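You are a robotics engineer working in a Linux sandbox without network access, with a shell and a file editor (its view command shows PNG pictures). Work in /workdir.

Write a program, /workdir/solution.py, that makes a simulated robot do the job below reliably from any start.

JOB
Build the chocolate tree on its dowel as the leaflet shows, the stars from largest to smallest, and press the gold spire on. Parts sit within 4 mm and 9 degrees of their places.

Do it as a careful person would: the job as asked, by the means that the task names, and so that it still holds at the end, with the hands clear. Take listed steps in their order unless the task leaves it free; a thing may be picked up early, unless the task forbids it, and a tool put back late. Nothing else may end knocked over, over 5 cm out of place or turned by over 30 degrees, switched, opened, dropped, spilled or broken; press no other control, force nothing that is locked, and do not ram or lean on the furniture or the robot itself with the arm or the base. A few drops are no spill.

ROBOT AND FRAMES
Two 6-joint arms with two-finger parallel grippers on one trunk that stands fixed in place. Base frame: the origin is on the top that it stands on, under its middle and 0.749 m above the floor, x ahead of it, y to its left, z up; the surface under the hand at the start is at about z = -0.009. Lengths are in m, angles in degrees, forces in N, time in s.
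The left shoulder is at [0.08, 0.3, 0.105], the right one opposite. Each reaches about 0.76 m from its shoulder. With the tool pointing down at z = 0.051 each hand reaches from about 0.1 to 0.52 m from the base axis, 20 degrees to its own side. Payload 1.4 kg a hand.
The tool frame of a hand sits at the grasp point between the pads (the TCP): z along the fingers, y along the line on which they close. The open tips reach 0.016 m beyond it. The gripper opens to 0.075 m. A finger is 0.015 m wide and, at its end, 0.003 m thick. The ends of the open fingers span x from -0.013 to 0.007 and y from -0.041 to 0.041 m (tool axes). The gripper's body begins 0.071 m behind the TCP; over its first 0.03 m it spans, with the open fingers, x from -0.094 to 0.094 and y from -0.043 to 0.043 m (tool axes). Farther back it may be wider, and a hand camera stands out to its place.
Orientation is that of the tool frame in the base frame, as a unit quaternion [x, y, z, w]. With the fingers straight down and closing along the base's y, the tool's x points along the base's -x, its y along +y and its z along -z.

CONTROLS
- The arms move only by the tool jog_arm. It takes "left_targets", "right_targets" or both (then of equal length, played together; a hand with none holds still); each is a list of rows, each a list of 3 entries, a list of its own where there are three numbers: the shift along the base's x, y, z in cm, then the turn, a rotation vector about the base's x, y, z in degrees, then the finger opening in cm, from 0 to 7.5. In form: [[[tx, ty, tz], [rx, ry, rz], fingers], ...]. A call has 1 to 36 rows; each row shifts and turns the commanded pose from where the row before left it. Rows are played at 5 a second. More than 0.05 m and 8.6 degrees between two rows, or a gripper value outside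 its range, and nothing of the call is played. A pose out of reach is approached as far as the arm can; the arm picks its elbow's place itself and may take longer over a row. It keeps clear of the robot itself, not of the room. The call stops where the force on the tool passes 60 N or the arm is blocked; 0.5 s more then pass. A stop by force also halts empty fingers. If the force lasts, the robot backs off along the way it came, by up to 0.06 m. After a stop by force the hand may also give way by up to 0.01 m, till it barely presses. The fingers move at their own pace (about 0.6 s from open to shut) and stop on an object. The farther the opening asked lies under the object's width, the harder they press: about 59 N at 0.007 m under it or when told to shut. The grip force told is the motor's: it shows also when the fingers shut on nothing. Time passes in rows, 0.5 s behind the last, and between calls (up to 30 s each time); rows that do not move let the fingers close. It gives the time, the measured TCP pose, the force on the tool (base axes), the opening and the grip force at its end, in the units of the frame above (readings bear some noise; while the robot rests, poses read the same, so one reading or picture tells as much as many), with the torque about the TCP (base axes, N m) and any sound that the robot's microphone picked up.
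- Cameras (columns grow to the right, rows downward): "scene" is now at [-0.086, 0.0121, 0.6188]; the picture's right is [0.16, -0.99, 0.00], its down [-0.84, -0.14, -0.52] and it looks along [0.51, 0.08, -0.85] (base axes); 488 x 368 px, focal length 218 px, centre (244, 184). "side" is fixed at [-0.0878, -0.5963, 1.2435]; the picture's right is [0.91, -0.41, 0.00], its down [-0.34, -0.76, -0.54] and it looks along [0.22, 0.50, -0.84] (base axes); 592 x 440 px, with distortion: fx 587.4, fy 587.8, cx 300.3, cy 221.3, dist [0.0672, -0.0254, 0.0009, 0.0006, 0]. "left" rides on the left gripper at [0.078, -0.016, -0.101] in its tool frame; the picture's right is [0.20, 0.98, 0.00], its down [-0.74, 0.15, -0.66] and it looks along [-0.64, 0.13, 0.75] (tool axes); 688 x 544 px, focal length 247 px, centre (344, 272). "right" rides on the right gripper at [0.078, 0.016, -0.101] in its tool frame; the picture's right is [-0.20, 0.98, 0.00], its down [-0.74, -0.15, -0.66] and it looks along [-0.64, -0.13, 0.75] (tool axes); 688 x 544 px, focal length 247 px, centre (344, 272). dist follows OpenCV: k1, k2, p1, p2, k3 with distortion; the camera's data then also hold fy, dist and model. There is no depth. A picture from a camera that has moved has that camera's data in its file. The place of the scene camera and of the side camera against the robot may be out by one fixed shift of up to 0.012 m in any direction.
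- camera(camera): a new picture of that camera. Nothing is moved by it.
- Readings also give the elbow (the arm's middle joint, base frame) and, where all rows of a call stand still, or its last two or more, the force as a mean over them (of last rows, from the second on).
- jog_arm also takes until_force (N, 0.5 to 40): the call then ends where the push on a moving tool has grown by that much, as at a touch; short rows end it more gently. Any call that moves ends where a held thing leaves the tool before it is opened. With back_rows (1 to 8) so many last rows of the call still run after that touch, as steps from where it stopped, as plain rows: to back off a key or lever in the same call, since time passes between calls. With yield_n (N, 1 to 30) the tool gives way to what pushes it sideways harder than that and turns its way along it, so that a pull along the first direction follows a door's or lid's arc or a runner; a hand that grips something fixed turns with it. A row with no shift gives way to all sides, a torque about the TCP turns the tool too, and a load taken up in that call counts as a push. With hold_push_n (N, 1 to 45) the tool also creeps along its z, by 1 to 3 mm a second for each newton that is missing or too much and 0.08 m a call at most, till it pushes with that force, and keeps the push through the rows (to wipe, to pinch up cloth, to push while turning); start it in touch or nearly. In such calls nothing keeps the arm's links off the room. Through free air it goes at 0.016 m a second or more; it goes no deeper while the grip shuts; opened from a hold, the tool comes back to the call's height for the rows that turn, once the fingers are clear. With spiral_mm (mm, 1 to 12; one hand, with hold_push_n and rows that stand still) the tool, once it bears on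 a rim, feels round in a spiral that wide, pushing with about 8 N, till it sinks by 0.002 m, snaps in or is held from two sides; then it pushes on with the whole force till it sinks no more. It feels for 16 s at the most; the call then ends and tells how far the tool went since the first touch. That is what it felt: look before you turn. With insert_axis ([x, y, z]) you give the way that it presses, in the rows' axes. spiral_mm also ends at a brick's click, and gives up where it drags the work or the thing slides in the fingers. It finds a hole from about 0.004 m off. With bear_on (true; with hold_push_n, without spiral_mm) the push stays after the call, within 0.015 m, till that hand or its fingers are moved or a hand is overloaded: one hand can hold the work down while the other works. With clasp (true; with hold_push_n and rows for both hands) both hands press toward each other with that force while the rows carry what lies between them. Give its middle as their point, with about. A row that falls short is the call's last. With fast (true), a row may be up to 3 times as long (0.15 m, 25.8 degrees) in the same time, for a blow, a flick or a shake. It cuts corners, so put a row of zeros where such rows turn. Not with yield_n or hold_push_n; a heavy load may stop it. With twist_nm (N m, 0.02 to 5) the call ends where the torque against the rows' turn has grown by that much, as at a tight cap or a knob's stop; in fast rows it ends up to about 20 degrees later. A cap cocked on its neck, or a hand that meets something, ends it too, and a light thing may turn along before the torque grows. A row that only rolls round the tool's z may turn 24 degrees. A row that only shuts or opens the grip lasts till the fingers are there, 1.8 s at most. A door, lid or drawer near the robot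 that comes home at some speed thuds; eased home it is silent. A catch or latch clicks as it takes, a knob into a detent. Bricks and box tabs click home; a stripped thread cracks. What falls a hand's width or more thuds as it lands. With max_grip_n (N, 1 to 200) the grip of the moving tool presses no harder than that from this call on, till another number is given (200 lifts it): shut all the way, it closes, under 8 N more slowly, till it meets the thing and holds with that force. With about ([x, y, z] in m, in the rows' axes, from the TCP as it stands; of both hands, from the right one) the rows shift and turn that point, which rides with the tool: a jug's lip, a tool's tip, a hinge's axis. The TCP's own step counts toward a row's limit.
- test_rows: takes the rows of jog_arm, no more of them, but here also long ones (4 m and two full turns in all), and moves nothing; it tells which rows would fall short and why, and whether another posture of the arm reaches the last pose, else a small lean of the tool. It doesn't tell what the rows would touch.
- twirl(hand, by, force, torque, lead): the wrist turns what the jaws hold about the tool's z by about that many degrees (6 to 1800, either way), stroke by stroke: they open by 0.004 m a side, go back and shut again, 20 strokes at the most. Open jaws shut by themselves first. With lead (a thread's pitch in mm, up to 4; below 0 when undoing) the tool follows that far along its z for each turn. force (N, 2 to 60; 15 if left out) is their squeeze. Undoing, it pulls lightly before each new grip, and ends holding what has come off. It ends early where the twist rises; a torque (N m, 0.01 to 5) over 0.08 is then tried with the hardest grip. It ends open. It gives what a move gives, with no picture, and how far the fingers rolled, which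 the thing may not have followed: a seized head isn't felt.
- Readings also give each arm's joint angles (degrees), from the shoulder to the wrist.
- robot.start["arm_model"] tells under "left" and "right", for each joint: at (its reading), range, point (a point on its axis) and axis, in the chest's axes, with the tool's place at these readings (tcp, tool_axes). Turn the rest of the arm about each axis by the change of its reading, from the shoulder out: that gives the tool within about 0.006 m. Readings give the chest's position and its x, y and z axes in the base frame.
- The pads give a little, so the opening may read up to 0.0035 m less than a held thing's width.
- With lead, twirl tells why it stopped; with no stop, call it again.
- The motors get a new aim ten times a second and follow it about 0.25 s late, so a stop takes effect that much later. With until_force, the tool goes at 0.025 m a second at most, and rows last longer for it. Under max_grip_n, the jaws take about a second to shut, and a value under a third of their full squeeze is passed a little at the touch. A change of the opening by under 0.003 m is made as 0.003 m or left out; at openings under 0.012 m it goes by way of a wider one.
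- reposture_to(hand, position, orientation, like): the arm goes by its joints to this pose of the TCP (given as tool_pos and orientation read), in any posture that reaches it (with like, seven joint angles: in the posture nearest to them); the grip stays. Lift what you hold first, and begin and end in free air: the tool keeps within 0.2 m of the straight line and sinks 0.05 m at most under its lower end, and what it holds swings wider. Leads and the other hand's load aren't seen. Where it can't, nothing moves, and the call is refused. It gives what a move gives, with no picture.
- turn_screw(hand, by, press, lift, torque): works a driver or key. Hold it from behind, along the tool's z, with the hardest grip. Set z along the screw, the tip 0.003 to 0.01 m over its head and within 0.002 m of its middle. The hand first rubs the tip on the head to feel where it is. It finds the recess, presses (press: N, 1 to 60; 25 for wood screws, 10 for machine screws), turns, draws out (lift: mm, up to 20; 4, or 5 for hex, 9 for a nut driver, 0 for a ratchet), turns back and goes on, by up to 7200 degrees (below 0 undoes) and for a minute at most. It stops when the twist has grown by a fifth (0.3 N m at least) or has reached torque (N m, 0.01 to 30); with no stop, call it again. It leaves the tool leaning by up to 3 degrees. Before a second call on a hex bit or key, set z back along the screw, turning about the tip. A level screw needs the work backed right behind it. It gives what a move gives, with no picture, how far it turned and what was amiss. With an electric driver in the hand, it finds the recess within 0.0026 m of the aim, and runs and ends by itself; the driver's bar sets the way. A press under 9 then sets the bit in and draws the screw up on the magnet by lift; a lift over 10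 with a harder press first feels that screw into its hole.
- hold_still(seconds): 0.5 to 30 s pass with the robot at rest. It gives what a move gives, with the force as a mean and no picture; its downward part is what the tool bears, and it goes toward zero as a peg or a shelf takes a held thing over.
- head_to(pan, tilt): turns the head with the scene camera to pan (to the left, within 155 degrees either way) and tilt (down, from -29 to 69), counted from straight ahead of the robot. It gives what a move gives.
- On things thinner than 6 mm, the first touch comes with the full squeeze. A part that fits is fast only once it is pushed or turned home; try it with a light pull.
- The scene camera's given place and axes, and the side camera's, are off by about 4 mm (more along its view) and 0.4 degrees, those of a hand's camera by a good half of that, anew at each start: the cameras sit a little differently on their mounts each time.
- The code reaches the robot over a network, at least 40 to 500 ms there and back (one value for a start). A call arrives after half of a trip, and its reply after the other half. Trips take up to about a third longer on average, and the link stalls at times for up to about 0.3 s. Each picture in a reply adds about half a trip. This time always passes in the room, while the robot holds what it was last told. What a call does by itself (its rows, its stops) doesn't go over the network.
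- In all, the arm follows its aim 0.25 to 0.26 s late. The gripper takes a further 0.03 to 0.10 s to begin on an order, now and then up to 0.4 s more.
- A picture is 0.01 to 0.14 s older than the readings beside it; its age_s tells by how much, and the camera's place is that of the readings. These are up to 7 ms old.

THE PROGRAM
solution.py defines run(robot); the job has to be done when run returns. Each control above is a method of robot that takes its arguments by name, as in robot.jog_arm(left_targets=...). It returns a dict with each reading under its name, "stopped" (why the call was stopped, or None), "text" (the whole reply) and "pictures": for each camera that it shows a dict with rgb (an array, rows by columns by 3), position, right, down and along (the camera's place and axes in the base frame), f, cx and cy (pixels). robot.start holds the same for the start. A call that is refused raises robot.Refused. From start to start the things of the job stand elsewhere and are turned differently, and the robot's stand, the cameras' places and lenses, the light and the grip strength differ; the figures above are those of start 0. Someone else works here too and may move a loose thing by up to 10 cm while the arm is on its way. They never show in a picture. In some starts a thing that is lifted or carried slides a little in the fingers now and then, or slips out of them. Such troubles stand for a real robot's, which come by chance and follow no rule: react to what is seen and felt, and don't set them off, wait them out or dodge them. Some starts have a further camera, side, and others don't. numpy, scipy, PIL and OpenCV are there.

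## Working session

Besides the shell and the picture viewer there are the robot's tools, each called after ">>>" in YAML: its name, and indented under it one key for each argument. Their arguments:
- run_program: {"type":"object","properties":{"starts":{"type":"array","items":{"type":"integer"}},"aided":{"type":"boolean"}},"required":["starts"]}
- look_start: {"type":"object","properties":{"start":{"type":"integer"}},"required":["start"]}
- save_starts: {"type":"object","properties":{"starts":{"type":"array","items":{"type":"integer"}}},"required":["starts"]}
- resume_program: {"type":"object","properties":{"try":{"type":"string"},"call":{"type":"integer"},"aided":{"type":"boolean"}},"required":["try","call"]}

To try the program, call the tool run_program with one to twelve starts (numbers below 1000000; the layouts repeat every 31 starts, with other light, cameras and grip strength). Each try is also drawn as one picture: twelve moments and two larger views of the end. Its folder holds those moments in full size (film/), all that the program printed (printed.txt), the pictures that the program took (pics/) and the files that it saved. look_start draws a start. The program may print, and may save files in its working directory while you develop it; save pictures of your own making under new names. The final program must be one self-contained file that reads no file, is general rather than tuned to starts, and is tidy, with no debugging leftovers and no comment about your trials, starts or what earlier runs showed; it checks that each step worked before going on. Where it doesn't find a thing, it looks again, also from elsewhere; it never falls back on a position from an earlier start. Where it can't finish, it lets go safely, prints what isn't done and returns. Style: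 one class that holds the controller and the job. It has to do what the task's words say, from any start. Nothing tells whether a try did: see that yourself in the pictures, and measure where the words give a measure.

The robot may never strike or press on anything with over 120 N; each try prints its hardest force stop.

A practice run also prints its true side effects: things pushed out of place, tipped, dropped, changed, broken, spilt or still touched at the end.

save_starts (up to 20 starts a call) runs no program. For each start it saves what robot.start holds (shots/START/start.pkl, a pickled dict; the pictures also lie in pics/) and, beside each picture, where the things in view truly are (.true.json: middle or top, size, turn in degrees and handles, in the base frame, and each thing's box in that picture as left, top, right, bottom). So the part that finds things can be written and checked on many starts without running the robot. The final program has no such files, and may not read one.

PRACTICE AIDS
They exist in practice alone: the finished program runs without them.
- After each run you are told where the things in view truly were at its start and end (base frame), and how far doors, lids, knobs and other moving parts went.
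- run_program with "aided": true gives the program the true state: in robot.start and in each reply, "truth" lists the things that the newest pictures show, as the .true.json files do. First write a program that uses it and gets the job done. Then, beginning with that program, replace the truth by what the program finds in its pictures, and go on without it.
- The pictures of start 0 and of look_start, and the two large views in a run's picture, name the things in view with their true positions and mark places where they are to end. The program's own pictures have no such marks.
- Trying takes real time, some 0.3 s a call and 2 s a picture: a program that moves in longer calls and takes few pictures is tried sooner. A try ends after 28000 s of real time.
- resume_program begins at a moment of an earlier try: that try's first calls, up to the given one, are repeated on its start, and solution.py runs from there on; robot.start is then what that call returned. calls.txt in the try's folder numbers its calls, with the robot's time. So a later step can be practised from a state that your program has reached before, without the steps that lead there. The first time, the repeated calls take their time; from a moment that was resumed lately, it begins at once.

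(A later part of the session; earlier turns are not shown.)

```bash
cd /workdir && cat src/b_mind.py
```

```text
class ChocolateTree:
    """The controller and the job."""

    CELL = 2 * MM
    GRID = vec(*np.meshgrid(np.arange(-0.06, 0.78, CELL), np.arange(-0.75, 0.75, CELL), indexing="ij"), 0)

    def __init__(self, robot):
        self.robot = robot
        self.rng = np.random.default_rng(1)
        self.state, self.cov = np.zeros(0), np.zeros((0, 0))
        self.table = self.unknowns([7 * MM], -4 * MM)
        self.head_shift = self.unknowns([5 * MM] * 3)
        self.head_mount = self.unknowns([3 * MM, 3 * MM, 5 * MM] + [0.4 * DEG] * 3)
        self.head_drift = self.unknowns([0.5 * MM] * 3 + [0.06 * DEG] * 3)
        self.arms = {name: self.new_arm(name, side) for name, side in (("left", 1), ("right", -1))}
        self.foot, self.leaflet = self.new_thing("foot"), self.new_thing("leaflet")
        self.parts = [self.new_thing(name) for name in ORDER]
        self.things = [self.foot, self.leaflet] + self.parts
        self.stack, self.stray, self.snapped, self.head = [], None, False, None
        self.stand = [box((-58, 58), (-58, 58), (-20, 50)),
                      convex([vec(x + dx, y, z) for x, z in ((0, 0), (-0.14, 0.45))
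                              for dx in (-0.025, 0.025) for y in (-0.025, 0.025)])]
        self.plates = [box((18, 102), (y - 103, y + 103), (-20, 16)) for y in (-300, 300)]
        self.spots = self.GRID[::10, ::10].reshape(-1, 3)
        reach = np.min([norm((self.spots - arm_base(side))[:, :2]) for side in (1, -1)], 0)
        self.prospect = np.clip((0.72 - reach) / 0.15, 0, 1) * np.clip((0.7 - abs(self.spots[:, 1])) / 0.15, 0, 1)
        self.prospect *= self.spots[:, 0] > 0
        self.interest = self.prospect.copy()
        self.territory = [vec(x, y, 0) for x in (0.0, 0.45) for y in (-0.4, 0.4)]
        self.note(robot.start)

    # ------------------------------------------------------------ the filter

    def unknowns(self, sigmas, means=0.0):
        """Adds values to the filter; gives their slots."""
        slots = slice(len(self.state), len(self.state) + len(sigmas))
        self.state = np.r_[self.state, np.zeros(len(sigmas)) + means]
        self.cov = np.pad(self.cov, (0, len(sigmas)))
        self.cov[slots, slots] = np.diag(np.square(sigmas))
        return Record(at=slots, sigmas=np.array(sigmas))

    def new_arm(self, name, side):
        start = self.robot.start
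        read = frame(start[name + "_tool_pos"], Rotation.from_quat(start[name + "_orientation"]).as_matrix())
        q = arm_joints(side, read)
        return Record(
            name=name, side=side, q=q, aim=q, slack=np.zeros(6), opening=MAX_GAP, views=[], load=None,
            camera=inverse(read) @ picture_pose(start["pictures"][name]),
            base=self.unknowns([6 * MM, 5 * MM, 4 * MM, 0.3 * DEG, 0.4 * DEG, 0], [8 * MM, 0, 0, 0, -0.8 * DEG, 0]),
            zero=self.unknowns(np.array([1, 0.8, 1.2, 2, 2.5, 3]) * DEG, np.array([0, 0, 0, 1, 0, 0]) * DEG),
            sag=self.unknowns(np.array([0, 0.04, 0.08, 0.2, 0.3, 0.05]) * DEG,
                              np.array([0, 0.04, 0.03, 0.3, -0.4, 0]) * DEG),
            play=self.unknowns(np.full(6, 0.025 * DEG), np.array([0.13, 0.02, 0, 0, 0.04, 0.05]) * DEG),
            drift=self.unknowns(np.array([0.06, 0.05, 0.06, 0.12, 0.12, 0.12]) * DEG),
            mount=self.unknowns([2.8 * MM] * 3 + [0.3 * DEG] * 3))

    def new_thing(self, name):
        """Its holder is None until it is found, then the table, an arm or the foot."""
        return Record(name=name, shape=SHAPES[name], error=self.unknowns(np.zeros(6)), holder=None,
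                      rest=np.eye(4), misses=0, sightings=0)

    def fade(self, values, kept):
        """Lets passing errors be drawn anew, but for a share that is kept."""
        self.state[values.at] *= kept
        self.cov[values.at] *= kept
        self.cov[:, values.at] *= kept
        self.cov[values.at, values.at] += np.diag(values.sigmas ** 2 * (1 - kept ** 2))

    def loosen(self, thing, sigmas):
        self.cov[thing.error.at, thing.error.at] += np.diag(np.square(sigmas))

    def assign(self, thing, holder, rest, sigmas):
        """Starts a thing afresh at a pose in its holder's frame."""
        thing.holder, thing.rest, thing.misses = holder, rest, 0
        self.fade(thing.error, 0)
        self.loosen(thing, sigmas)

    def linearise(self, pose_of):
        """A pose that depends on the state, and how its own step changes with the state."""
        poses = pose_of(self.state + np.vstack([0 * self.state, 1e-6 * np.eye(len(self.state))]))
        return poses[0], to_step(inverse(poses[0]) @ poses[1:]).T / 1e-6

    def absorb(self, slopes, info, pull, floor):
        """The Kalman update for a measured step, given in information form."""
        cross = self.cov @ slopes.T
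        gain = cross @ np.linalg.inv(np.eye(6) + info @ (slopes @ cross + floor))
        self.state += gain @ pull
        self.cov -= gain @ info @ cross.T
        self.cov = (self.cov + self.cov.T) / 2

    # ------------------------------------------------------------ where things truly are

    def mounting(self, arm, state):
        return frame(arm_base(arm.side)) @ to_pose(state[..., arm.base.at]) @ frame(-arm_base(arm.side))

    def joint_errors(self, arm, q, state):
        return (state[..., arm.zero.at] + state[..., arm.sag.at] * weight_torques(arm.side, q)
                - state[..., arm.play.at] * arm.slack + state[..., arm.drift.at])

    def tool(self, arm, state=None, q=None):
        """The true pose of a tool, now or at other joint readings."""
        state, q = self.state if state is None else state, arm.q if q is None else q
        return self.mounting(arm, state) @ arm_chain(arm.side, q + self.joint_errors(arm, q, state))[2]

    def solve(self, arm, tool):
        """The joint readings at which a tool truly has a pose."""
        q = arm_joints(arm.side, inverse(self.mounting(arm, self.state)) @ tool)
        return q - self.joint_errors(arm, q - self.state[arm.zero.at], self.state)

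    def level(self):
        return self.state[self.table.at][0]

    def held_pose(self, thing, state=None):
        """The pose of a thing in its holder's frame."""
        error = (self.state if state is None else state)[..., thing.error.at]
        return frame(thing.rest[:3, 3] + error[..., :3], turn(error[..., 3:]) @ thing.rest[:3, :3])

    def pose(self, thing, state=None):
        state = self.state if state is None else state
        if thing.holder is self.table:
            carrier = frame(state[..., self.table.at] * UP)
        elif thing.holder is self.foot:
            carrier = self.pose(self.foot, state)
        else:
            carrier = self.tool(thing.holder, state)
        return carrier @ self.held_pose(thing, state)

    def eye(self, view, state):
        if view.arm is None:
            error = state[..., self.head_mount.at] + state[..., self.head_drift.at]
            return frame(state[..., self.head_shift.at]) @ view.pose @ to_pose(error)
        return self.tool(view.arm, state) @ view.arm.camera @ to_pose(state[..., view.arm.mount.at])

    def known(self):
        return [thing for thing in self.things if thing.holder is not None]

    def link_balls(self, arm, q):
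        """Balls that fill an arm from its base to its wrist, and their radii."""
        points = arm_chain(arm.side, q + self.state[arm.zero.at])[0]
        stations = np.r_[0, np.linspace(1, 2, 7), np.linspace(2, 3, 7)[1:], 3.5, 4]
        blend = np.maximum(0, 1 - abs(stations[:, None] - np.arange(6)))
        radii = np.array([52, 48, 42, 42, 42, 42, 48, 52, 50, 42, 40, 40, 42, 45, 42, 40]) * MM
        return apply(self.mounting(arm, self.state), blend @ points), radii

    # ------------------------------------------------------------ seeing

    def note(self, reply):
        self.reply = reply
        self.snapped |= "heard: snap" in reply["text"]
        for name, arm in self.arms.items():
            axes = Rotation.from_quat(reply[name + "_orientation"]).as_matrix()
            self.follow(arm, frame(reply[name + "_tool_pos"], axes))
            arm.gap = reply[name + "_finger_gap"]

    def follow(self, arm, read):
        q = arm_joints(arm.side, read)
        way = norm(q - arm.q)
        if way > 0.3 * DEG:
            self.fade(arm.drift, 0.9 * np.exp(-way / (30 * DEG)))
        arm.slack = np.clip(arm.slack + (q - arm.q) / (0.2 * DEG), -1, 1)
        arm.q = q

    def view_of(self, picture, arm):
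        pose = picture_pose(picture)
        if arm:
            self.follow(arm, pose @ inverse(arm.camera))
        else:
            self.fade(self.head_drift, 0)
        raw = picture["rgb"].astype(np.float32)
        image = cv2.GaussianBlur(raw, (0, 0), 0.7)
        view = Record(arm=arm, pose=pose, image=image, focal=picture["f"], size=np.array(raw.shape[1::-1]),
                      centre=np.array([picture["cx"], picture["cy"]]) - 0.5, fits={},
                      fine_field=edge_field(image, 5), field=edge_field(cv2.GaussianBlur(raw, (0, 0), 1.2), 7))
        if arm:
            uv = np.stack(np.meshgrid(*[np.arange(2, n, 4) for n in view.size]), -1)
            rays = vec(*np.moveaxis((uv - view.centre) / view.focal, -1, 0), 1).reshape(-1, 3)
            camera = arm.camera @ to_pose(self.state[arm.mount.at])
            hand = screened(self.hand(arm).pieces, apply(camera, rays), camera[:3, 3], 2 * MM)
            view.field *= cv2.resize(1 - hand.reshape(uv.shape[:2]).astype(np.float32), view.size)[..., None]
        view.wide_field = cv2.GaussianBlur(view.field, (0, 0), 1.5)
        return view

    @staticmethod
    def hand(arm):
        return gripper(round(arm.gap / MM * 5) / 5)

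    def occlusion(self, view, state, but=None):
        """A test for points in the camera's frame: does the robot or a known thing hide them?"""
        eye = self.eye(view, state)
        solids = [(t.shape.pieces, self.pose(t, state)) for t in self.known() if t is not but]
        solids += [(self.hand(arm).pieces, self.tool(arm, state)) for arm in self.arms.values()]
        solids = [(pieces, inverse(pose) @ eye) for pieces, pose in solids + [(self.stand + self.plates, np.eye(4))]]
        centres, radii = map(np.concatenate, zip(*[self.link_balls(a, a.q) for a in self.arms.values()]))

        def hidden(points):
            hit = passes_within(apply(eye, points), eye[:3, 3], centres, radii).any(1)
            for pieces, local in solids:
                grow = min(2 * norm(local[:3, 3]) / view.focal, 5 * MM)
                hit |= screened(pieces, apply(local, points), local[:3, 3], grow)
            return hit

        return hidden

    def match(self, view, thing, slack=np.zeros(6)):
        """Fits a thing where the filter expects it, with more slack in its pose if so asked."""
        pose, slopes = self.linearise(lambda x: inverse(self.eye(view, x)) @ self.pose(thing, x))
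        own = slopes[:, thing.error.at] * slack
        spread = slopes @ self.cov @ slopes.T + own @ own.T
        hidden = self.occlusion(view, self.state, thing)
        outline = trace(view, thing.shape, pose, hidden)
        if len(outline.uv) < 8:
            return None
        step = sweep(view, outline, pose, spread, self.rng)
        guess = self.state + self.cov @ slopes.T @ np.linalg.solve(spread + 1e-10 * np.eye(6), step)
        fit = fit_outline(view, thing.shape, pose, spread, step, self.occlusion(view, guess, thing))
        if fit:
            fit.slopes, fit.slack, fit.eye = slopes, slack, inverse(pose)[:3, 3]
            fit.doubt = np.sqrt(((outline.slopes @ spread) * outline.slopes).sum(1).mean()) * pose[2, 3] / view.focal
        return fit

    def accept(self, view, thing, fit):
        self.loosen(thing, fit.slack)
        bent = np.repeat([0.05 * MM + 0.06 * norm(fit.step[:3]), 0.03 * DEG + 0.06 * norm(fit.step[3:])], 3)
        # A hand sees its own load at a shallow angle, and misjudges how far away that is.
        depth = np.r_[fit.eye, 0, 0, 0] * 0.01 * (thing.holder is view.arm)
        self.absorb(fit.slopes, fit.info, fit.pull, np.diag(bent ** 2) + np.outer(depth, depth))
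        thing.misses, thing.sightings = 0, thing.sightings + 1
        view.fits[id(thing)] = fit

    def track(self, view, thing):
        """Updates the filter with a thing in a picture, or counts a miss; gives the share that should show."""
        fit = self.match(view, thing)
        if fit is None or fit.doubt > 8 * MM and thing.shape.radius < 25 * MM:
            return 0
        shown = fit.outline.shown
        needed = 0.5 + 2 / len(fit.outline.uv) + min(0.1, 15 * fit.doubt) + 0.1 * (1 - shown)
        good = fit.quality > needed and fit.surprise < 25
        shaky = not good or fit.quality < 0.8 and any(thing is arm.load for arm in self.arms.values())
        if shaky and fit.doubt < 4 * MM and shown > 0.4 and len(fit.outline.uv) > 13:
            loose = self.match(view, thing, self.leeway(thing))
            if loose and loose.quality > max(needed + 0.1, fit.quality + 0.1 * (fit.surprise < 25)):
                fit, good = loose, True
            elif fit.quality < 0.4 and shown > 0.6:
                thing.misses += 1
        if good:
            self.accept(view, thing, fit)
        return shown

    def leeway(self, thing):
        """How far a thing may have shifted unnoticed: on the table, on the dowel or in the fingers."""
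        if thing.holder is self.table:
            return looseness(5 * MM, 6 * DEG, 0, 0)
        if thing.holder is self.foot:
            return looseness(0.3 * MM, 8 * DEG, MM, DEG)
        return np.array([2.5 * MM, 0.5 * MM, 2.5 * MM, 2 * DEG, 6 * DEG, 2 * DEG])

    def calibrate_mount(self, view):
        """Fits the open fingers, which tells how the hand camera sits."""
        arm = view.arm
        pose, slopes = self.linearise(lambda x: inverse(arm.camera @ to_pose(x[..., arm.mount.at])))
        shape = solid(self.hand(arm).edges, [])
        spread = slopes @ self.cov @ slopes.T
        field = edge_field(cv2.GaussianBlur(view.image, (0, 0), 1.0), 7)
        bare = Record(**{**vars(view), "field": field, "wide_field": cv2.GaussianBlur(field, (0, 0), 1.5)})
        fit = fit_outline(view, shape, pose, spread, sweep(bare, trace(view, shape, pose), pose, spread, self.rng))
        if fit and fit.quality > 0.6:
            self.absorb(slopes, fit.info, fit.pull, np.diag([0.4 * MM] * 3 + [0.2 * DEG] * 3) ** 2)

    def study(self, view):
        """Follows every known thing in a picture, those most easily told apart first."""
        eye = self.eye(view, self.state)

        def prominence(thing):
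            way = middle(thing.name, self.pose(thing)) - eye[:3, 3]
            return min(thing.shape.radius, 0.05) / norm(way) * (0.3 + abs(way[2]) / norm(way))

        order = sorted(self.known(), key=prominence, reverse=True)
        if not self.calibrated(view.arm):
            order.sort(key=lambda thing: thing is not self.foot)
        for thing in order:
            if thing is not self.leaflet and prominence(thing) * view.focal > 3:
                self.track(view, thing)
        for part in self.parts:
            if part.holder is self.table and part.misses > min(part.sightings - 1, 1):
                self.forget(part)
        if any(id(part) in view.fits for part in self.stack):
            self.foot.misses = 0

    def suspect(self, place, reach):
        """Draws the search to the table round a place."""
        away = norm((self.spots - place)[:, :2])
        self.interest = np.maximum(self.interest, np.exp(-(away / reach) ** 2))

    def forget(self, part):
        """Gives a part up as lost, to be looked for around its last place first."""
        self.interest = np.maximum(self.interest, self.prospect * 0.05)
        place = self.pose(part)[:3, 3]
        self.suspect(place, 0.13)
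        if norm((place - self.dowel(0))[:2]) < 20 * MM:
            self.stray = part
        part.holder, part.sightings = None, 0

    def identify(self, view, place, radius, tint, hidden):
        """The best fitting kind of thing for a patch on the table: its merit, name and pose."""
        light, red, yellow = np.median(tint, 0)
        likely = {name: 0.45 < radius / (notch * MM) < 2.3 for name, (_, notch) in STARS.items()}
        likely.update(trunk=light < -0.1 and 8 * MM < radius < 38 * MM,
                      ring=radius < 28 * MM and light > -0.3 and red + yellow < 0.45,
                      spire=radius < 36 * MM and np.percentile(tint[:, 2], 80) > 0.4)
        camera = inverse(self.eye(view, self.state)) @ frame(self.level() * UP)
        trials = []
        for name in filter(likely.get, likely):
            yaws = np.arange(0, 60, 12) if name in STARS else np.arange(0, 360, 15) if name == "spire" else [0]
            reach = 4 if name == "ring" else 7
            shifts = vec(*np.mgrid[-reach:reach + 1, -reach:reach + 1].reshape(2, -1), 0) * 3 * MM
            for yaw in yaws:
                pose = camera @ lying(name, place, yaw * DEG)
                outline = trace(view, SHAPES[name], pose, spacing=3.0)
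                if len(outline.uv) > 5:
                    uv = pixels(view, apply(pose, outline.place) + (shifts @ camera[:3, :3].T)[:, None])
                    score = agreement(view.field, uv, outline.normals) @ outline.weight / outline.weight.sum()
                    trials.append((score.max(), name, lying(name, place + shifts[score.argmax()], yaw * DEG)))
        best = (0, None, None)
        for score, name, rest in sorted(trials, key=lambda trial: -trial[0])[:6]:
            if score < 0.25:
                break
            ways = np.kron(np.eye(2), rest[:3, :3].T) * looseness(2 * MM, 4 * DEG, MM, 0)
            shape, pose, spread = SHAPES[name], camera @ rest, ways @ ways.T
            step = sweep(view, trace(view, shape, pose), pose, spread, self.rng, 600)
            fit = fit_outline(view, shape, pose, spread, step, hidden)
            if fit and fit.outline.shown > 0.6:
                rest = rest @ to_pose(fit.step)
                merit = fit.quality - 0.3 * np.average(np.minimum(abs(fit.miss), 1), weights=fit.outline.weight)
                if merit - 0.1 * (name in STARS) > best[0]:
                    rest = lying(name, middle(name, rest) * [1, 1, 0], yaw_of(name, rest))
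                    best = (merit - 0.1 * (name in STARS), name, rest)
        return best

    def discover(self, view):
        """Looks over the table in a picture for the things that aren't known."""
        eye = self.eye(view, self.state)
        cells = apply(inverse(eye), self.GRID + (self.level() + 8 * MM) * UP)
        uv, far = pixels(view, cells), norm(cells)
        steep = eye[2, 3] / far
        valid = in_picture(view, uv) & (steep > 0.42) & (cells[..., 2] > 0.03) & (far < 4.6 * MM * view.focal)
        hidden = self.occlusion(view, self.state)
        free = valid[::2, ::2].copy()
        free[free] = ~hidden(cells[::2, ::2][free])
        valid &= np.kron(free, np.ones((2, 2), bool))[:len(valid), :valid.shape[1]]
        if valid[::8, ::8].sum() < 20:
            return
        plain = ndimage.minimum_filter(valid, 15) & (far < 1.8 * MM * view.focal) & (steep > 0.55)
        self.interest[plain[::10, ::10].ravel()] *= 0.25
        tint = tint_map(view, uv, valid)
        finds = []
        for (i, j), radius in blobs(tint, valid):
            patch = tint[max(i - 4, 0):i + 5, max(j - 4, 0):j + 5].reshape(-1, 3)
            finds.append(self.identify(view, self.GRID[i, j], radius * self.CELL, patch, hidden))
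        for merit, name, rest in sorted(finds, key=lambda find: -find[0]):
            part = next((t for t in self.parts if t.name == name and t.holder is None), None)
            if merit < 0.35 or part is None or not self.vacant(name, rest):
                continue
            self.assign(part, self.table, rest, looseness(6 * MM, 8 * DEG * (name in STARS or name == "spire")))
            fit = self.match(view, part)
            if merit > 0.5 and fit and fit.quality > 0.55:
                self.accept(view, part, fit)
                self.territory.append(rest[:3, 3])
            else:
                part.holder = None
                self.suspect(rest[:3, 3], 0.03)

    def vacant(self, name, rest):
        """Whether no known part or foot lies where a thing would."""
        return all(norm((middle(name, rest) - middle(t.name, self.pose(t)))[:2])
                   > 0.55 * (SHAPES[name].radius + t.shape.radius)
                   for t in self.known() if t.holder is self.table and t is not self.leaflet)

    def locate(self, view, thing):
        """Searches a whole picture for the foot or the leaflet; if that fails, all stays as it was."""
        eye, old = self.eye(view, self.state), self.held_pose(thing)
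        before = self.state.copy(), self.cov.copy(), dict(vars(thing))
        if thing is self.foot:
            places, turns = self.GRID[30:360:3, 100:-100:3].reshape(-1, 3), np.zeros(1)
            sigmas = looseness(6 * MM, 12 * DEG * (len(self.stack) > 1), 0, 0)
        else:
            places, turns = self.GRID[200::5, ::5].reshape(-1, 3), np.arange(-50, 51, 4) * DEG
            sigmas = looseness(6 * MM, 2 * DEG, 0, 0)
        yaws = (heading_of(places - eye[:3, 3]) - np.pi / 2)[:, None] + turns
        rests = frame(places[:, None], turn(yaws[..., None] * UP)).reshape(-1, 4, 4)
        camera = inverse(eye) @ frame(self.level() * UP)
        scores = rank_poses(view, thing.shape, camera @ rests, vec(0, -0.45, 0.6))
        if thing.holder is not None:
            scores -= 0.2 * (norm(rests[:, :3, 3] - old[:3, 3]) > 0.14)
            rests[:, :3, :3] = old[:3, :3]
        fits = []
        for _ in range(8):
            rest = rests[scores.argmax()]
            scores[norm(rests[:, :3, 3] - rest[:3, 3]) < 20 * MM] = -1
            self.assign(thing, self.table, rest, sigmas)
            fit = self.match(view, thing)
            if fit and fit.outline.shown > 0.3:
                fits.append((fit.quality * (0.7 + 0.3 * fit.outline.shown), rest, fit))
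        merit, rest, fit = max(fits, key=lambda f: f[0], default=(0, None, None))
        if merit > (0.62 if thing is self.foot else 0.55):
            thing.rest = rest
            self.accept(view, thing, fit)
        else:
            self.state, self.cov, fields = before
            vars(thing).update(fields)

    def calibrated(self, arm, limit=0.7 * DEG):
        """Whether the direction of a hand camera is known to within a limit."""
        slopes = self.linearise(lambda x: self.eye(Record(arm=arm), x))[1][3:]
        return np.trace(slopes @ self.cov @ slopes.T) < limit ** 2
```

```bash
cd /workdir && cat src/c_move.py src/d_plan.py
```

```text
    def look(self, arm):
        """Takes and studies a picture of a hand camera."""
        view = self.view_of(self.robot.camera(camera=arm.name)["pictures"][arm.name], arm)
        if len(arm.views) < 3 and arm.gap > 60 * MM and arm.load is None:
            self.calibrate_mount(view)
        arm.views.append(arm.q)
        self.study(view)
        if self.foot.misses:
            self.glance(self.foot)
        if len(self.known()) < len(self.things) and self.calibrated(arm, 1.2 * DEG):
            self.discover(view)
        return view

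    def glance(self, thing):
        """Looks for the foot or the leaflet with the head camera; tells whether it is seen."""
        view = self.view_of(self.robot.camera(camera="scene")["pictures"]["scene"], None)
        shown = 1 if thing.holder is None else self.track(view, thing)
        if id(thing) not in view.fits and (shown > 0.5 or thing.misses):
            self.locate(view, thing)
        self.head = view.pose[:3, 3]
        return id(thing) in view.fits

    def overview(self, thing):
        """Turns the head until the foot or the leaflet is seen."""
        for pan, tilt in ((0, 52), (25, 42), (-25, 50), (10, 62), (45, 50), (0, 58)):
            if self.glance(thing):
                return
            self.note(self.robot.head_to(pan=pan, tilt=tilt))
        raise RuntimeError(f"the {thing.name} can't be found")

    # ------------------------------------------------------------ keeping clear

    def other(self, arm):
        return next(a for a in self.arms.values() if a is not arm)

    def balls(self, arm, q, opening, load=None):
        """Balls round an arm's links, hand and load, for a batch of joint readings."""
        local = gripper(round(opening / MM)).balls
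        if load is not None:
            rim = load.shape.edges[::len(load.shape.edges) // 50, :3]
            local = np.r_[local, np.c_[apply(self.held_pose(load), rim), np.full(len(rim), 2 * MM)]]
        links, radii = self.link_balls(arm, q)
        return np.concatenate([links, apply(self.tool(arm, q=q), local[:, :3])], -2), np.r_[radii, local[:, 3]]

    def clearance(self, arm, q, opening, load=None, but=(), table=True, far=0.06):
        """The room round an arm at each of a batch of joint readings, up to far."""
        centres, radii = self.balls(arm, q, opening, load)
        body, body_radii = centres[:, :5], radii[:5]
        centres, radii = centres[:, 6:], radii[6:]
        room = np.full(centres.shape[:2], far)
        if table:
            room = np.minimum(room, centres[..., 2] - radii - self.level())
        fence = ConvexHull(np.array(self.territory)[:, :2]).equations
        room = np.minimum(room, 0.15 - (centres[..., :2] @ fence[:, :2].T + fence[:, 2]).max(-1) - radii)
        solids = [(t.shape.pieces, self.pose(t), 12 * MM * (t is self.leaflet)) for t in self.known()
                  if t is not load and not any(t is b for b in but)]
        for pieces, pose, doubt in solids + [(self.stand, np.eye(4), 6 * MM), (self.plates, np.eye(4), 6 * MM)]:
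            local = apply(inverse(pose), centres)
            for piece in pieces:
                near = norm(local - piece.centre) < piece.radius + radii + far
                depth = (local[near] @ piece.planes[:, :3].T + piece.planes[:, 3]).max(-1)
                depth -= doubt + np.broadcast_to(radii, near.shape)[near]
                if pieces is self.plates:
                    # Their place is known only roughly, and a part may lie right beside them.
                    depth = np.maximum(depth, 4 * MM + depth / 8)
                room[near] = np.minimum(room[near], depth)
        own = norm(centres[:, 10:, None] - body[:, None]) - radii[10:, None] - body_radii
        mate = self.other(arm)
        others, other_radii = self.balls(mate, mate.q, mate.opening)
        bulky = other_radii > 8 * MM
        across = np.sqrt(np.maximum((centres ** 2).sum(-1)[..., None] - 2 * centres @ others[bulky].T
                                    + (others[bulky] ** 2).sum(-1), 0)) - radii[:, None] - other_radii[bulky]
        return np.min([room.min(1), own.min((1, 2)) - 5 * MM, across.min((1, 2)) - 20 * MM], 0)

    def vias(self, arm, ends, wildness, count=200):
        """Random joint readings between two others, raised and drawn in, the nearest to both first."""
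        rng = self.rng
        blend = np.clip(rng.uniform(-0.5, 1.5, (count, 1)), 0, 1)
        tools = self.tool(arm, q=ends[0] + blend * (ends[1] - ends[0]))
        inward = (arm_base(arm.side) - tools[:, :3, 3]) * [1, 1, 0]
        places = tools[:, :3, 3] + inward * rng.uniform(-0.3 * wildness, 0.65, (count, 1))
        places[:, 2] = np.minimum(places[:, 2] + rng.uniform(-0.1, 0.3, count), 0.33 + 0.1 * wildness)
        spin, tip = wildness * rng.normal(size=(2, count, 1)) * 0.5
        vias = self.solve(arm, frame(places, turn(spin * UP) @ tools[:, :3, :3] @ turn(tip * vec(0, 1, 0))))
        vias[:, 0] += wildness * rng.normal(size=count) * 0.3
        vias = vias[(joint_room(vias) > 4 * DEG) & (abs(vias[:, 4] - np.pi / 2) < 65 * DEG)]
        return vias[np.argsort(joint_distance(vias[:, None], ends).sum(1))]

    def route(self, arm, goal):
        """Joint readings to pass through on a clear way to a goal, found by growing a tree from each end."""
        ends = np.array([arm.q, goal])
        spare = self.clearance(arm, ends, arm.opening, arm.load) - 3 * MM

        def clear(q):
            needed = np.minimum((spare + 0.08 * joint_distance(q[:, None], ends)).min(1), margin)
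            return self.clearance(arm, q, arm.opening, arm.load, far=margin + 0.03) >= needed

        def advance(a, b):
            """How far a straight way is clear, and whether that is all of it."""
            way = np.linspace(a, b, int(joint_distance(a, b) / (12 * MM)) + 3)
            blocked = np.flatnonzero(~clear(way))
            return (way[max(blocked[0] - 2, 0)], False) if len(blocked) else (b, True)

        def grow(tree, via):
            """Adds a branch towards a via; a tree holds the whole way to each of its nodes."""
            branch = min(tree, key=lambda way: joint_distance(way[-1], via))
            node, there = advance(branch[-1], via)
            tree.append(branch + [node])
            return there

        trees = [[ends[0]]], [[ends[1]]]
        for wildness, margin in ((0.3, 24 * MM), (0.7, 22 * MM), (1, 17 * MM), (1, 13 * MM), (1.3, 10 * MM)):
            margin += 16 * MM * (len(arm.views) < 4)
            vias = np.r_[ends[1:], self.vias(arm, ends, wildness)]
            for k, via in enumerate(vias[clear(vias)][:50]):
                first, second = trees[::1 if k % 2 == 0 else -1]
                grow(first, via)
                if grow(second, first[-1][-1]):
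                    path, stops = trees[0][-1] + trees[1][-1][-2::-1], [0]
                    while stops[-1] < len(path) - 1:
                        stops.append(next(i for i in range(len(path) - 1, 0, -1)
                                          if i == stops[-1] + 1 or advance(path[stops[-1]], path[i])[1]))
                    return np.array(path)[stops[1:]]
        raise RuntimeError(f"no clear way for the {arm.name} arm")

    # ------------------------------------------------------------ moving

    def rows(self, arm, aims):
        poses = arm_chain(arm.side, np.vstack([arm.aim, aims]))[2]
        shifts = np.diff(poses[:, :3, 3], axis=0) * 100
        turns = turn_vector(poses[1:, :3, :3] @ np.swapaxes(poses[:-1, :3, :3], 1, 2)) / DEG
        return [[s.tolist(), t.tolist(), min(arm.opening * 100, 7.5)] for s, t in zip(shifts, turns)]

    def drive(self, arm, aims, **options):
        """Plays joint aims as rows; raises if the arm is stopped or loses its load."""
        for chunk in np.array_split(aims, (len(aims) - 1) // 36 + 1):
            reply = self.robot.jog_arm(**{arm.name + "_targets": self.rows(arm, chunk)}, **options)
            self.note(reply)
            trouble = reply["stopped"] or ("out of reach" in reply["text"] and "a pose was out of reach")
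            arm.aim = arm.q if trouble else chunk[-1]
            if arm.load is not None and (arm.gap < arm.held_gap - 8 * MM or "left the tool" in str(trouble)):
                name = arm.load.name
                self.forget(arm.load)
                arm.load = None
                raise RuntimeError(f"the {name} slipped out of the fingers")
            if trouble:
                raise RuntimeError(f"the {arm.name} arm was stopped: {trouble}")

    def paced(self, arm, start, goal, stride):
        """Joint aims from a start to a goal, eased in and out, the tool going a stride a row at most."""
        poses = arm_chain(arm.side, np.linspace(start, goal, 21))[2]
        steps = to_step(inverse(poses[:-1]) @ poses[1:])
        count = int(32 * max(norm(steps[:, :3]).max() / stride, norm(steps[:, 3:]).max() / (8 * DEG))) + 1
        return start + np.outer(eased(count), goal - start)

    def travel(self, arm, tool):
        """Takes a tool to a pose by a clear way."""
        goal = self.solve(arm, tool)
        if joint_room(goal) < DEG:
            raise RuntimeError(f"a pose is out of the {arm.name} arm's reach")
        stops = np.vstack([arm.aim, self.route(arm, goal)])
        legs = []
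        for a, b in zip(stops, stops[1:]):
            room = self.clearance(arm, np.linspace(a, b, 12)[2:-2], arm.opening, arm.load).min()
            legs.append(self.paced(arm, a, b, np.clip(1.3 * room, 15 * MM, 32 * MM if arm.load else 45 * MM)))
        aims = np.vstack([np.vstack([leg, leg[-1]]) for leg in legs])
        trial = self.rows(arm, aims[::-(len(aims) // 36 + 1)][::-1])
        if "fall short" in self.robot.test_rows(**{arm.name + "_targets": trial})["text"]:
            raise RuntimeError(f"the {arm.name} arm can't follow its way")
        self.drive(arm, aims)

    def glide(self, arm, tool, stride=15 * MM, point=np.zeros(3)):
        """Takes a point of the tool straight to its place at a pose nearby, keeping the lead that the aim has."""
        start = self.tool(arm) @ frame(point)
        step = to_step(inverse(start) @ tool @ frame(point))
        count = int(1.6 * max(norm(step[:3]) / stride, norm(step[3:]) / (5 * DEG))) + 1
        way = self.solve(arm, start @ to_pose(np.outer(eased(count), step)) @ frame(-point))
        if joint_room(way).min() < min(0, joint_room(arm.q)):
            raise RuntimeError(f"a pose is out of the {arm.name} arm's reach")
        aims = way + np.clip(arm.aim - arm.q, -1.5 * DEG, 1.5 * DEG)
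        self.drive(arm, np.vstack([aims, aims[-1]]))

    def settle(self, arm, tool, tolerance=0.6 * MM, point=np.zeros(3), tries=5):
        """Corrects the aim by the readings until a point of the tool rests where it should."""
        target = apply(tool, point[None])[0]
        for _ in range(tries):
            now = self.tool(arm)
            askew = norm(to_step(inverse(now) @ tool)[3:]) > 0.7 * DEG
            if norm(apply(now, point[None])[0] - target) < tolerance and not askew:
                return
            axes = (tool if askew else now)[:3, :3]
            change = self.solve(arm, frame(target - axes @ point, axes)) - arm.q
            self.drive(arm, [arm.aim + 0.75 * np.clip(change, -2 * DEG, 2 * DEG)])

    def fingers(self, arm, opening, **options):
        arm.opening = min(opening, MAX_GAP)
        self.drive(arm, [arm.aim] * 2, **options)

    def park(self, arm):
        """Folds an arm back over its own side, away from the tree."""
        headings = arm.side * np.array([15, 35, 55, -5]) * DEG
        tools = frame(arm_base(arm.side) * [1, 1, 0] + 0.2 * bearing(headings) + 0.29 * UP,
                      attitude(headings, 45 * DEG))
        tool = tools[np.minimum(norm((tools[:, :3, 3] - self.dowel(0))[:, :2]), 0.25).argmax()]
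        if norm(self.tool(arm)[:3, 3] - tool[:3, 3]) > 30 * MM:
            self.travel(arm, tool)

    def park_both(self):
        for arm in self.arms.values():
            self.park(arm)

    # ------------------------------------------------------------ looking round

    def viewpoints(self, arm, targets, distances, tilts=(-10, 40), count=900):
        """Random clear tool poses whose camera has one of the targets in the open part of its picture."""
        rng = self.rng
        targets = targets[rng.integers(len(targets), size=count)]
        headings = heading_of(targets - arm_base(arm.side)) + rng.normal(size=count) * 40 * DEG
        axes = attitude(headings, rng.uniform(*tilts, count) * DEG) @ arm.camera[:3, :3]
        rays = vec(rng.uniform(-0.6, 0.6, count), rng.uniform(-0.75, -0.25, count), 1)
        rays *= (rng.uniform(*distances, count) / norm(rays))[:, None]
        tools = frame(targets - (axes @ rays[..., None])[..., 0], axes) @ inverse(arm.camera)
        q = self.solve(arm, tools)
        fine = np.flatnonzero((joint_room(q) > 8 * DEG) & (tools[:, 2, 3] > 0.11))[:250]
        fine = fine[self.clearance(arm, q[fine], arm.opening, arm.load) > 50 * MM] if len(fine) else fine
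        return tools[fine], q[fine]

    @staticmethod
    def in_sight(arm, tools, points, farthest):
        """For each tool pose and point, whether the hand camera would see it past the gripper."""
        seen = apply(inverse(tools @ arm.camera), points)
        u, v = np.moveaxis(seen[..., :2] / np.maximum(seen[..., 2:], MM), -1, 0)
        return (abs(u) < 1.25) & (abs(v) < 1) & ((v < -0.2) | (abs(u) > 0.8)) & (norm(seen) < farthest)

    def visit(self, arm, tools, scores):
        """Goes to the best of some poses that can be reached; tells whether there was one."""
        for k in np.argsort(-scores)[:4]:
            try:
                self.travel(arm, tools[k])
                return True
            except RuntimeError:
                if norm(arm.aim - arm.q) == 0:
                    self.park(arm)
        return False

    def survey_options(self, arm):
        """Views for an arm, rated by the unsearched table and the landmarks they show, and by novelty."""
        chances = self.interest / self.interest.sum()
        marks = np.array([middle(t.name, self.pose(t)) for t in self.known() if t is not self.leaflet])
        targets = np.r_[self.spots[self.rng.choice(len(chances), 30, p=chances)], marks]
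        tools, q = self.viewpoints(arm, targets if len(arm.views) > 1 else self.dowel(0.05)[None], (0.2, 0.38))
        eyes = (tools @ arm.camera)[:, None, :3, 3]
        shown = self.in_sight(arm, tools, self.spots, 0.44) & (eyes[..., 2] > 0.58 * norm(eyes - self.spots))
        novelty = np.min([norm((q - past) * [0.5, 0.7, 0.7, 1, 1, 0.7]) for past in arm.views + [arm.q]], 0)
        scores = np.sqrt(self.in_sight(arm, tools, marks, 0.4).sum(1)) * (0.3 + np.minimum(novelty, 1))
        if len(self.known()) < len(self.things):
            scores = 0.3 * scores + 6 * (shown @ chances) * (scores > 0 if len(arm.views) < 5 else 1)
        if len(arm.views) < 5:
            rim = self.dowel(FOOT_TOP) + self.foot.shape.radius * bearing(np.arange(8) * np.pi / 4)
            centres, radii = self.balls(arm, q, arm.opening)
            scores = scores * [0.3 ** passes_within(rim, self.head, c, radii).any(1).sum() for c in centres]
        return Record(arm=arm, tools=tools, scores=scores, shown=shown)

    def survey(self, options):
        """Takes a view. An arm that isn't calibrated yet goes by the foot, so that must not have been moved."""
        arm = options.arm
        if self.visit(arm, options.tools, options.scores):
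            if self.calibrated(arm) or self.glance(self.foot) or len(arm.views) >= 5:
                self.interest[options.shown[options.scores.argmax()]] *= 0.4
                self.look(arm)

    def search(self, wanted, most=14):
        """Looks over the table from ever new places until wanted() gives what it is after."""
        for _ in range(most):
            if wanted():
                break
            options = max(map(self.survey_options, self.arms.values()), key=lambda o: o.scores.max(initial=-1))
            self.park(self.other(options.arm))
            self.survey(options)
        return wanted()

    def inspect(self, arm, thing, tries=3):
        """Looks at a thing from new places; gives its fit once it is seen."""
        for _ in range(tries):
            if thing.holder is None:
                return None
            target = middle(thing.name, self.pose(thing))[None]
            tools, q = self.viewpoints(arm, target, (0.16, 0.3), (0, 60))
            down = (tools @ arm.camera)[:, :3, 3] - target
            scores = np.minimum(norm(q - arm.q), 0.6) - 2 * norm(down) - 2 * abs(down[:, 2] / norm(down) - 0.6)
            if self.visit(arm, tools, scores) and id(thing) in (view := self.look(arm)).fits:
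                return view.fits[id(thing)]
        return None

    def watch(self, arm):
        """Sets the free arm's camera on the dowel's tip from the side; gives that arm if it could."""
        mate, tip = self.other(arm), self.dowel(DOWEL_TOP)
        tools, q = self.viewpoints(mate, tip[None], (0.2, 0.42), (30, 75))
        sight = (tools @ mate.camera)[:, :3, 3] - tip
        tool = self.tool(arm)
        ahead = np.cross(tool[:3, 1], UP)
        scores = (norm(np.cross(sight, ahead)[:, 2:]) - 0.5 * abs(sight[:, 2]) + 0.2 * sight @ ahead) / norm(sight)
        scores -= 2 * norm(sight) + 0.1 * norm(q - mate.q)
        apart = norm((tools[:, :3, 3] - tip)[:, :2]) > 0.14
        return mate if self.visit(mate, tools[apart], scores[apart]) else None

    # ------------------------------------------------------------ planning

    def dowel(self, height):
        return self.pose(self.foot)[:3, 3] + height * UP

    def seat(self):
        """The height above the table at which the next part comes to rest."""
        return FOOT_TOP + sum(part.shape.height for part in self.stack)

    def floor(self, part):
        return self.pose(part)[2, 3] if part.holder is self.foot else self.level()

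    def due_yaw(self, name):
        """The yaw at which the topmost star has its tips over the notches of the one below."""
        yaws = np.array([yaw_of(t.name, self.pose(t)) for t in self.stack if t.name in STARS and t.name != name])
        if name not in STARS or not len(yaws):
            return None
        yaws = yaws + 30 * DEG * np.arange(len(yaws), 0, -1)
        return yaws[-1] + wrap(yaws - yaws[-1], 60 * DEG).mean() / 2

    def burden(self, arm, tools, opening, but, offsets, least=2 * MM):
        """How awkward a batch of tool poses is, shifted by each offset; infinite where one can't be had."""
        q = np.array([self.solve(arm, moved(tools, offset)) for offset in offsets])
        spare = joint_room(q).min(0)
        cost = np.where(spare > 3 * DEG, np.maximum(0, 1 - spare / (18 * DEG)) ** 2 * 3, np.inf)
        cost += 0.3 * (q[0, :, 4] - np.pi / 2) ** 2 + 0.1 * q[0, :, 5] ** 2
        fine = np.isfinite(cost)
        if fine.any():
            room = self.clearance(arm, q[[0, -1]][:, fine].reshape(-1, 6), opening, None, but, False, 15 * MM)
            room = room.reshape(2, -1).min(0)
            cost[fine] += np.where(room > least, 3 * (1 - room / (15 * MM)) ** 2, np.inf)
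        return cost

    def grips(self, part, pose, hover=HOVER):
        """Every way to take a part that lies at a pose, with its cost."""
        tilts = np.arange(-35, 51, 5) * DEG
        headings, tilts = (a.ravel() for a in np.meshgrid(grip_headings(part.name, pose), tilts))
        tools = grip_pose(part.name, pose, self.floor(part), headings, tilts)
        helds = inverse(tools) @ pose
        skews = abs(helds[:, 1, 2])
        ways = []
        for arm in self.arms.values():
            costs = self.burden(arm, tools, open_width(part.name), [part], [0 * UP, hover * UP]) + 12 * skews
            costs += (np.minimum(tilts + 15 * DEG, 0) / (20 * DEG)) ** 2
            ways += [Record(arm=arm, heading=headings[k], tilt=tilts[k], held=helds[k], skew=skews[k],
                            hover=hover, cost=costs[k], spots=[]) for k in np.flatnonzero(np.isfinite(costs))]
        return ways

    def lowest(self, part, held):
        """How far down the dowel a part that is held so can be brought."""
        return DOWEL_TOP - 4 * MM if part.name == "spire" else max(self.seat(), DOWEL_TOP - headroom(held))

    def threading(self, arm, part, held):
        """The cost of threading a part that an arm holds so, and the best headings at the tip and below."""
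        tilt, lowest = upright_tilt(held), self.lowest(part, held)
        fall = lowest - self.seat()
        if tilt < -5 * DEG or fall > (3 * MM if part.name in STARS else 75 * MM):
            return np.inf, 0, 0
        headings, yaw = np.arange(-180, 180, 10) * DEG, self.due_yaw(part.name)
        if yaw is not None:
            headings += heading_of(np.cross(upright_pose(held, UP, 0.0, yaw)[:3, 1], UP))

        def costs(height, rise):
            return self.burden(arm, upright_pose(held, self.dowel(height), headings), grip_width(part.name),
                               [part, self.foot] + self.stack, [0 * UP, rise * UP], 8 * MM)

        top, way = costs(DOWEL_TOP - 7 * MM, APPROACH + 7 * MM), DOWEL_TOP - lowest
        middle_way, bottom = costs(lowest + way / 3, way / 3), costs(lowest, way / 3)
        ends = np.arange(0, 36, 1 if yaw is None else 6)[:, None]
        twists = np.array([0, -2, 2, -4, 4, -6, 6])[:1 if way < 20 * MM else None]
        total = (top[(ends + twists) % 36] + middle_way[(ends + twists // 2) % 36] / 2 + bottom[ends]) / 2.5
        total += abs(twists) * 0.3
        end, twist = np.unravel_index(total.argmin(), total.shape)
        comfort = (tilt - (85 if part.name == "spire" else 35) * DEG) / (25 * DEG)
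        heading = headings[ends[end, 0]]
        return total.min() + (fall / 0.04) ** 2 + comfort ** 2, heading + twists[twist] * 10 * DEG, heading

    def direct(self, part, pose, known):
        """The cheapest way to take a part from a pose and thread it; known keeps threadings once worked out."""
        best = Record(cost=np.inf)
        for way in self.grips(part, pose):
            if way.skew > 0.15:
                continue
            key = way.arm.name, round(upright_tilt(way.held) / DEG)
            if key not in known:
                known[key] = self.threading(way.arm, part, way.held)[0]
            way.cost += known[key]
            best = min(best, way, key=lambda w: w.cost)
        return best

    def free_spots(self, part):
        """Places between the things where a part can lie in the open, the roomiest in the middle first."""
        spots = self.spots[(abs(self.spots[:, 1]) < 0.42) & (abs(self.spots[:, 0] - 0.33) < 0.19)]
        room = np.full(len(spots), 0.06 + part.shape.radius)
        for thing in self.known():
            if thing is not part and thing.holder is self.table:
                local = apply(inverse(self.pose(thing)), spots + (self.level() + 8 * MM) * UP)
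                for piece in thing.shape.pieces:
                    room = np.minimum(room, (local @ piece.planes[:, :3].T + piece.planes[:, 3]).max(1))
        room -= max(part.shape.radius, part.shape.height / 2)
        order = np.argsort(0.12 * norm(spots - [0.33, 0, 0]) - room + self.rng.uniform(0, 0.03, len(spots)))
        return spots[order[room[order] > 15 * MM]]

    def relay(self, arm, part, held, spot, known):
        """The cost of putting a held part down on a spot to thread it from there, and the best heading."""
        headings = np.arange(-180, 180, 20) * DEG
        tools = resting_pose(part.name, held, spot + self.level() * UP, headings)
        costs = self.burden(arm, tools, open_width(part.name), [part], [0 * UP, HOVER * UP], 6 * MM)
        order = np.argsort(costs)[:1 if part.name in ("ring", "trunk") else 18:2]
        return min(((costs[k] / 2 + min(self.direct(part, tools[k] @ held, known).cost, 50), headings[k])
                    for k in order[np.isfinite(costs[order])]), default=(np.inf, 0))

    def plan(self, part):
        """How to get a part onto the dowel: a grip, with a spot to put it down first where that helps."""
        known = {}
        best = self.direct(part, self.pose(part), known)
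        if best.cost < DETOUR + 1.5:
            return best
        grips = self.grips(part, self.pose(part))
        if min([way.cost for way in grips], default=np.inf) > 6:
            grips += self.grips(part, self.pose(part), 0.6 * HOVER)
        grips.sort(key=lambda way: way.cost + (way.tilt - 25 * DEG) ** 2)
        for count, spot in enumerate(self.free_spots(part)[:60] if grips else []):
            if count > 10 and best.cost < 20:
                break
            way = grips[min(int(self.rng.exponential(count / 3)), len(grips) - 1)]
            cost = DETOUR + way.cost + self.relay(way.arm, part, way.held, spot, known)[0]
            if cost < best.cost:
                best = Record(**{**vars(way), "cost": cost, "spots": [spot]})
        if best.cost == np.inf:
            raise RuntimeError(f"no way was found to bring the {part.name} to the dowel")
        return best

    def pressing(self, tip):
        """The arm and heading for a push down on a place: the soft wrist should have a short lever."""
        headings = np.arange(0, 360, 3) * DEG
        tools = pressing_pose(tip, headings)
        ways = []
        for arm in self.arms.values():
            costs = self.burden(arm, tools, 0, self.stack[-1:], [0 * UP, APPROACH * UP], 8 * MM)
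            q = self.solve(arm, tools)
            lead = PRESS * press_lead(arm.side, q)
            costs += (norm(lead) / (10 * DEG)) ** 2 + np.maximum(0, DEG - joint_room(q + lead)) / DEG
            costs += np.maximum(0, abs(q[:, 4] - np.pi / 2) - 77 * DEG) / DEG + self.rng.uniform(0, 0.3, len(costs))
            ways.append((costs.min(), arm, headings[costs.argmin()]))
        cost, arm, heading = min(ways, key=lambda way: way[0])
        if cost == np.inf:
            raise RuntimeError("the top of the tree is out of reach")
        return arm, heading
```

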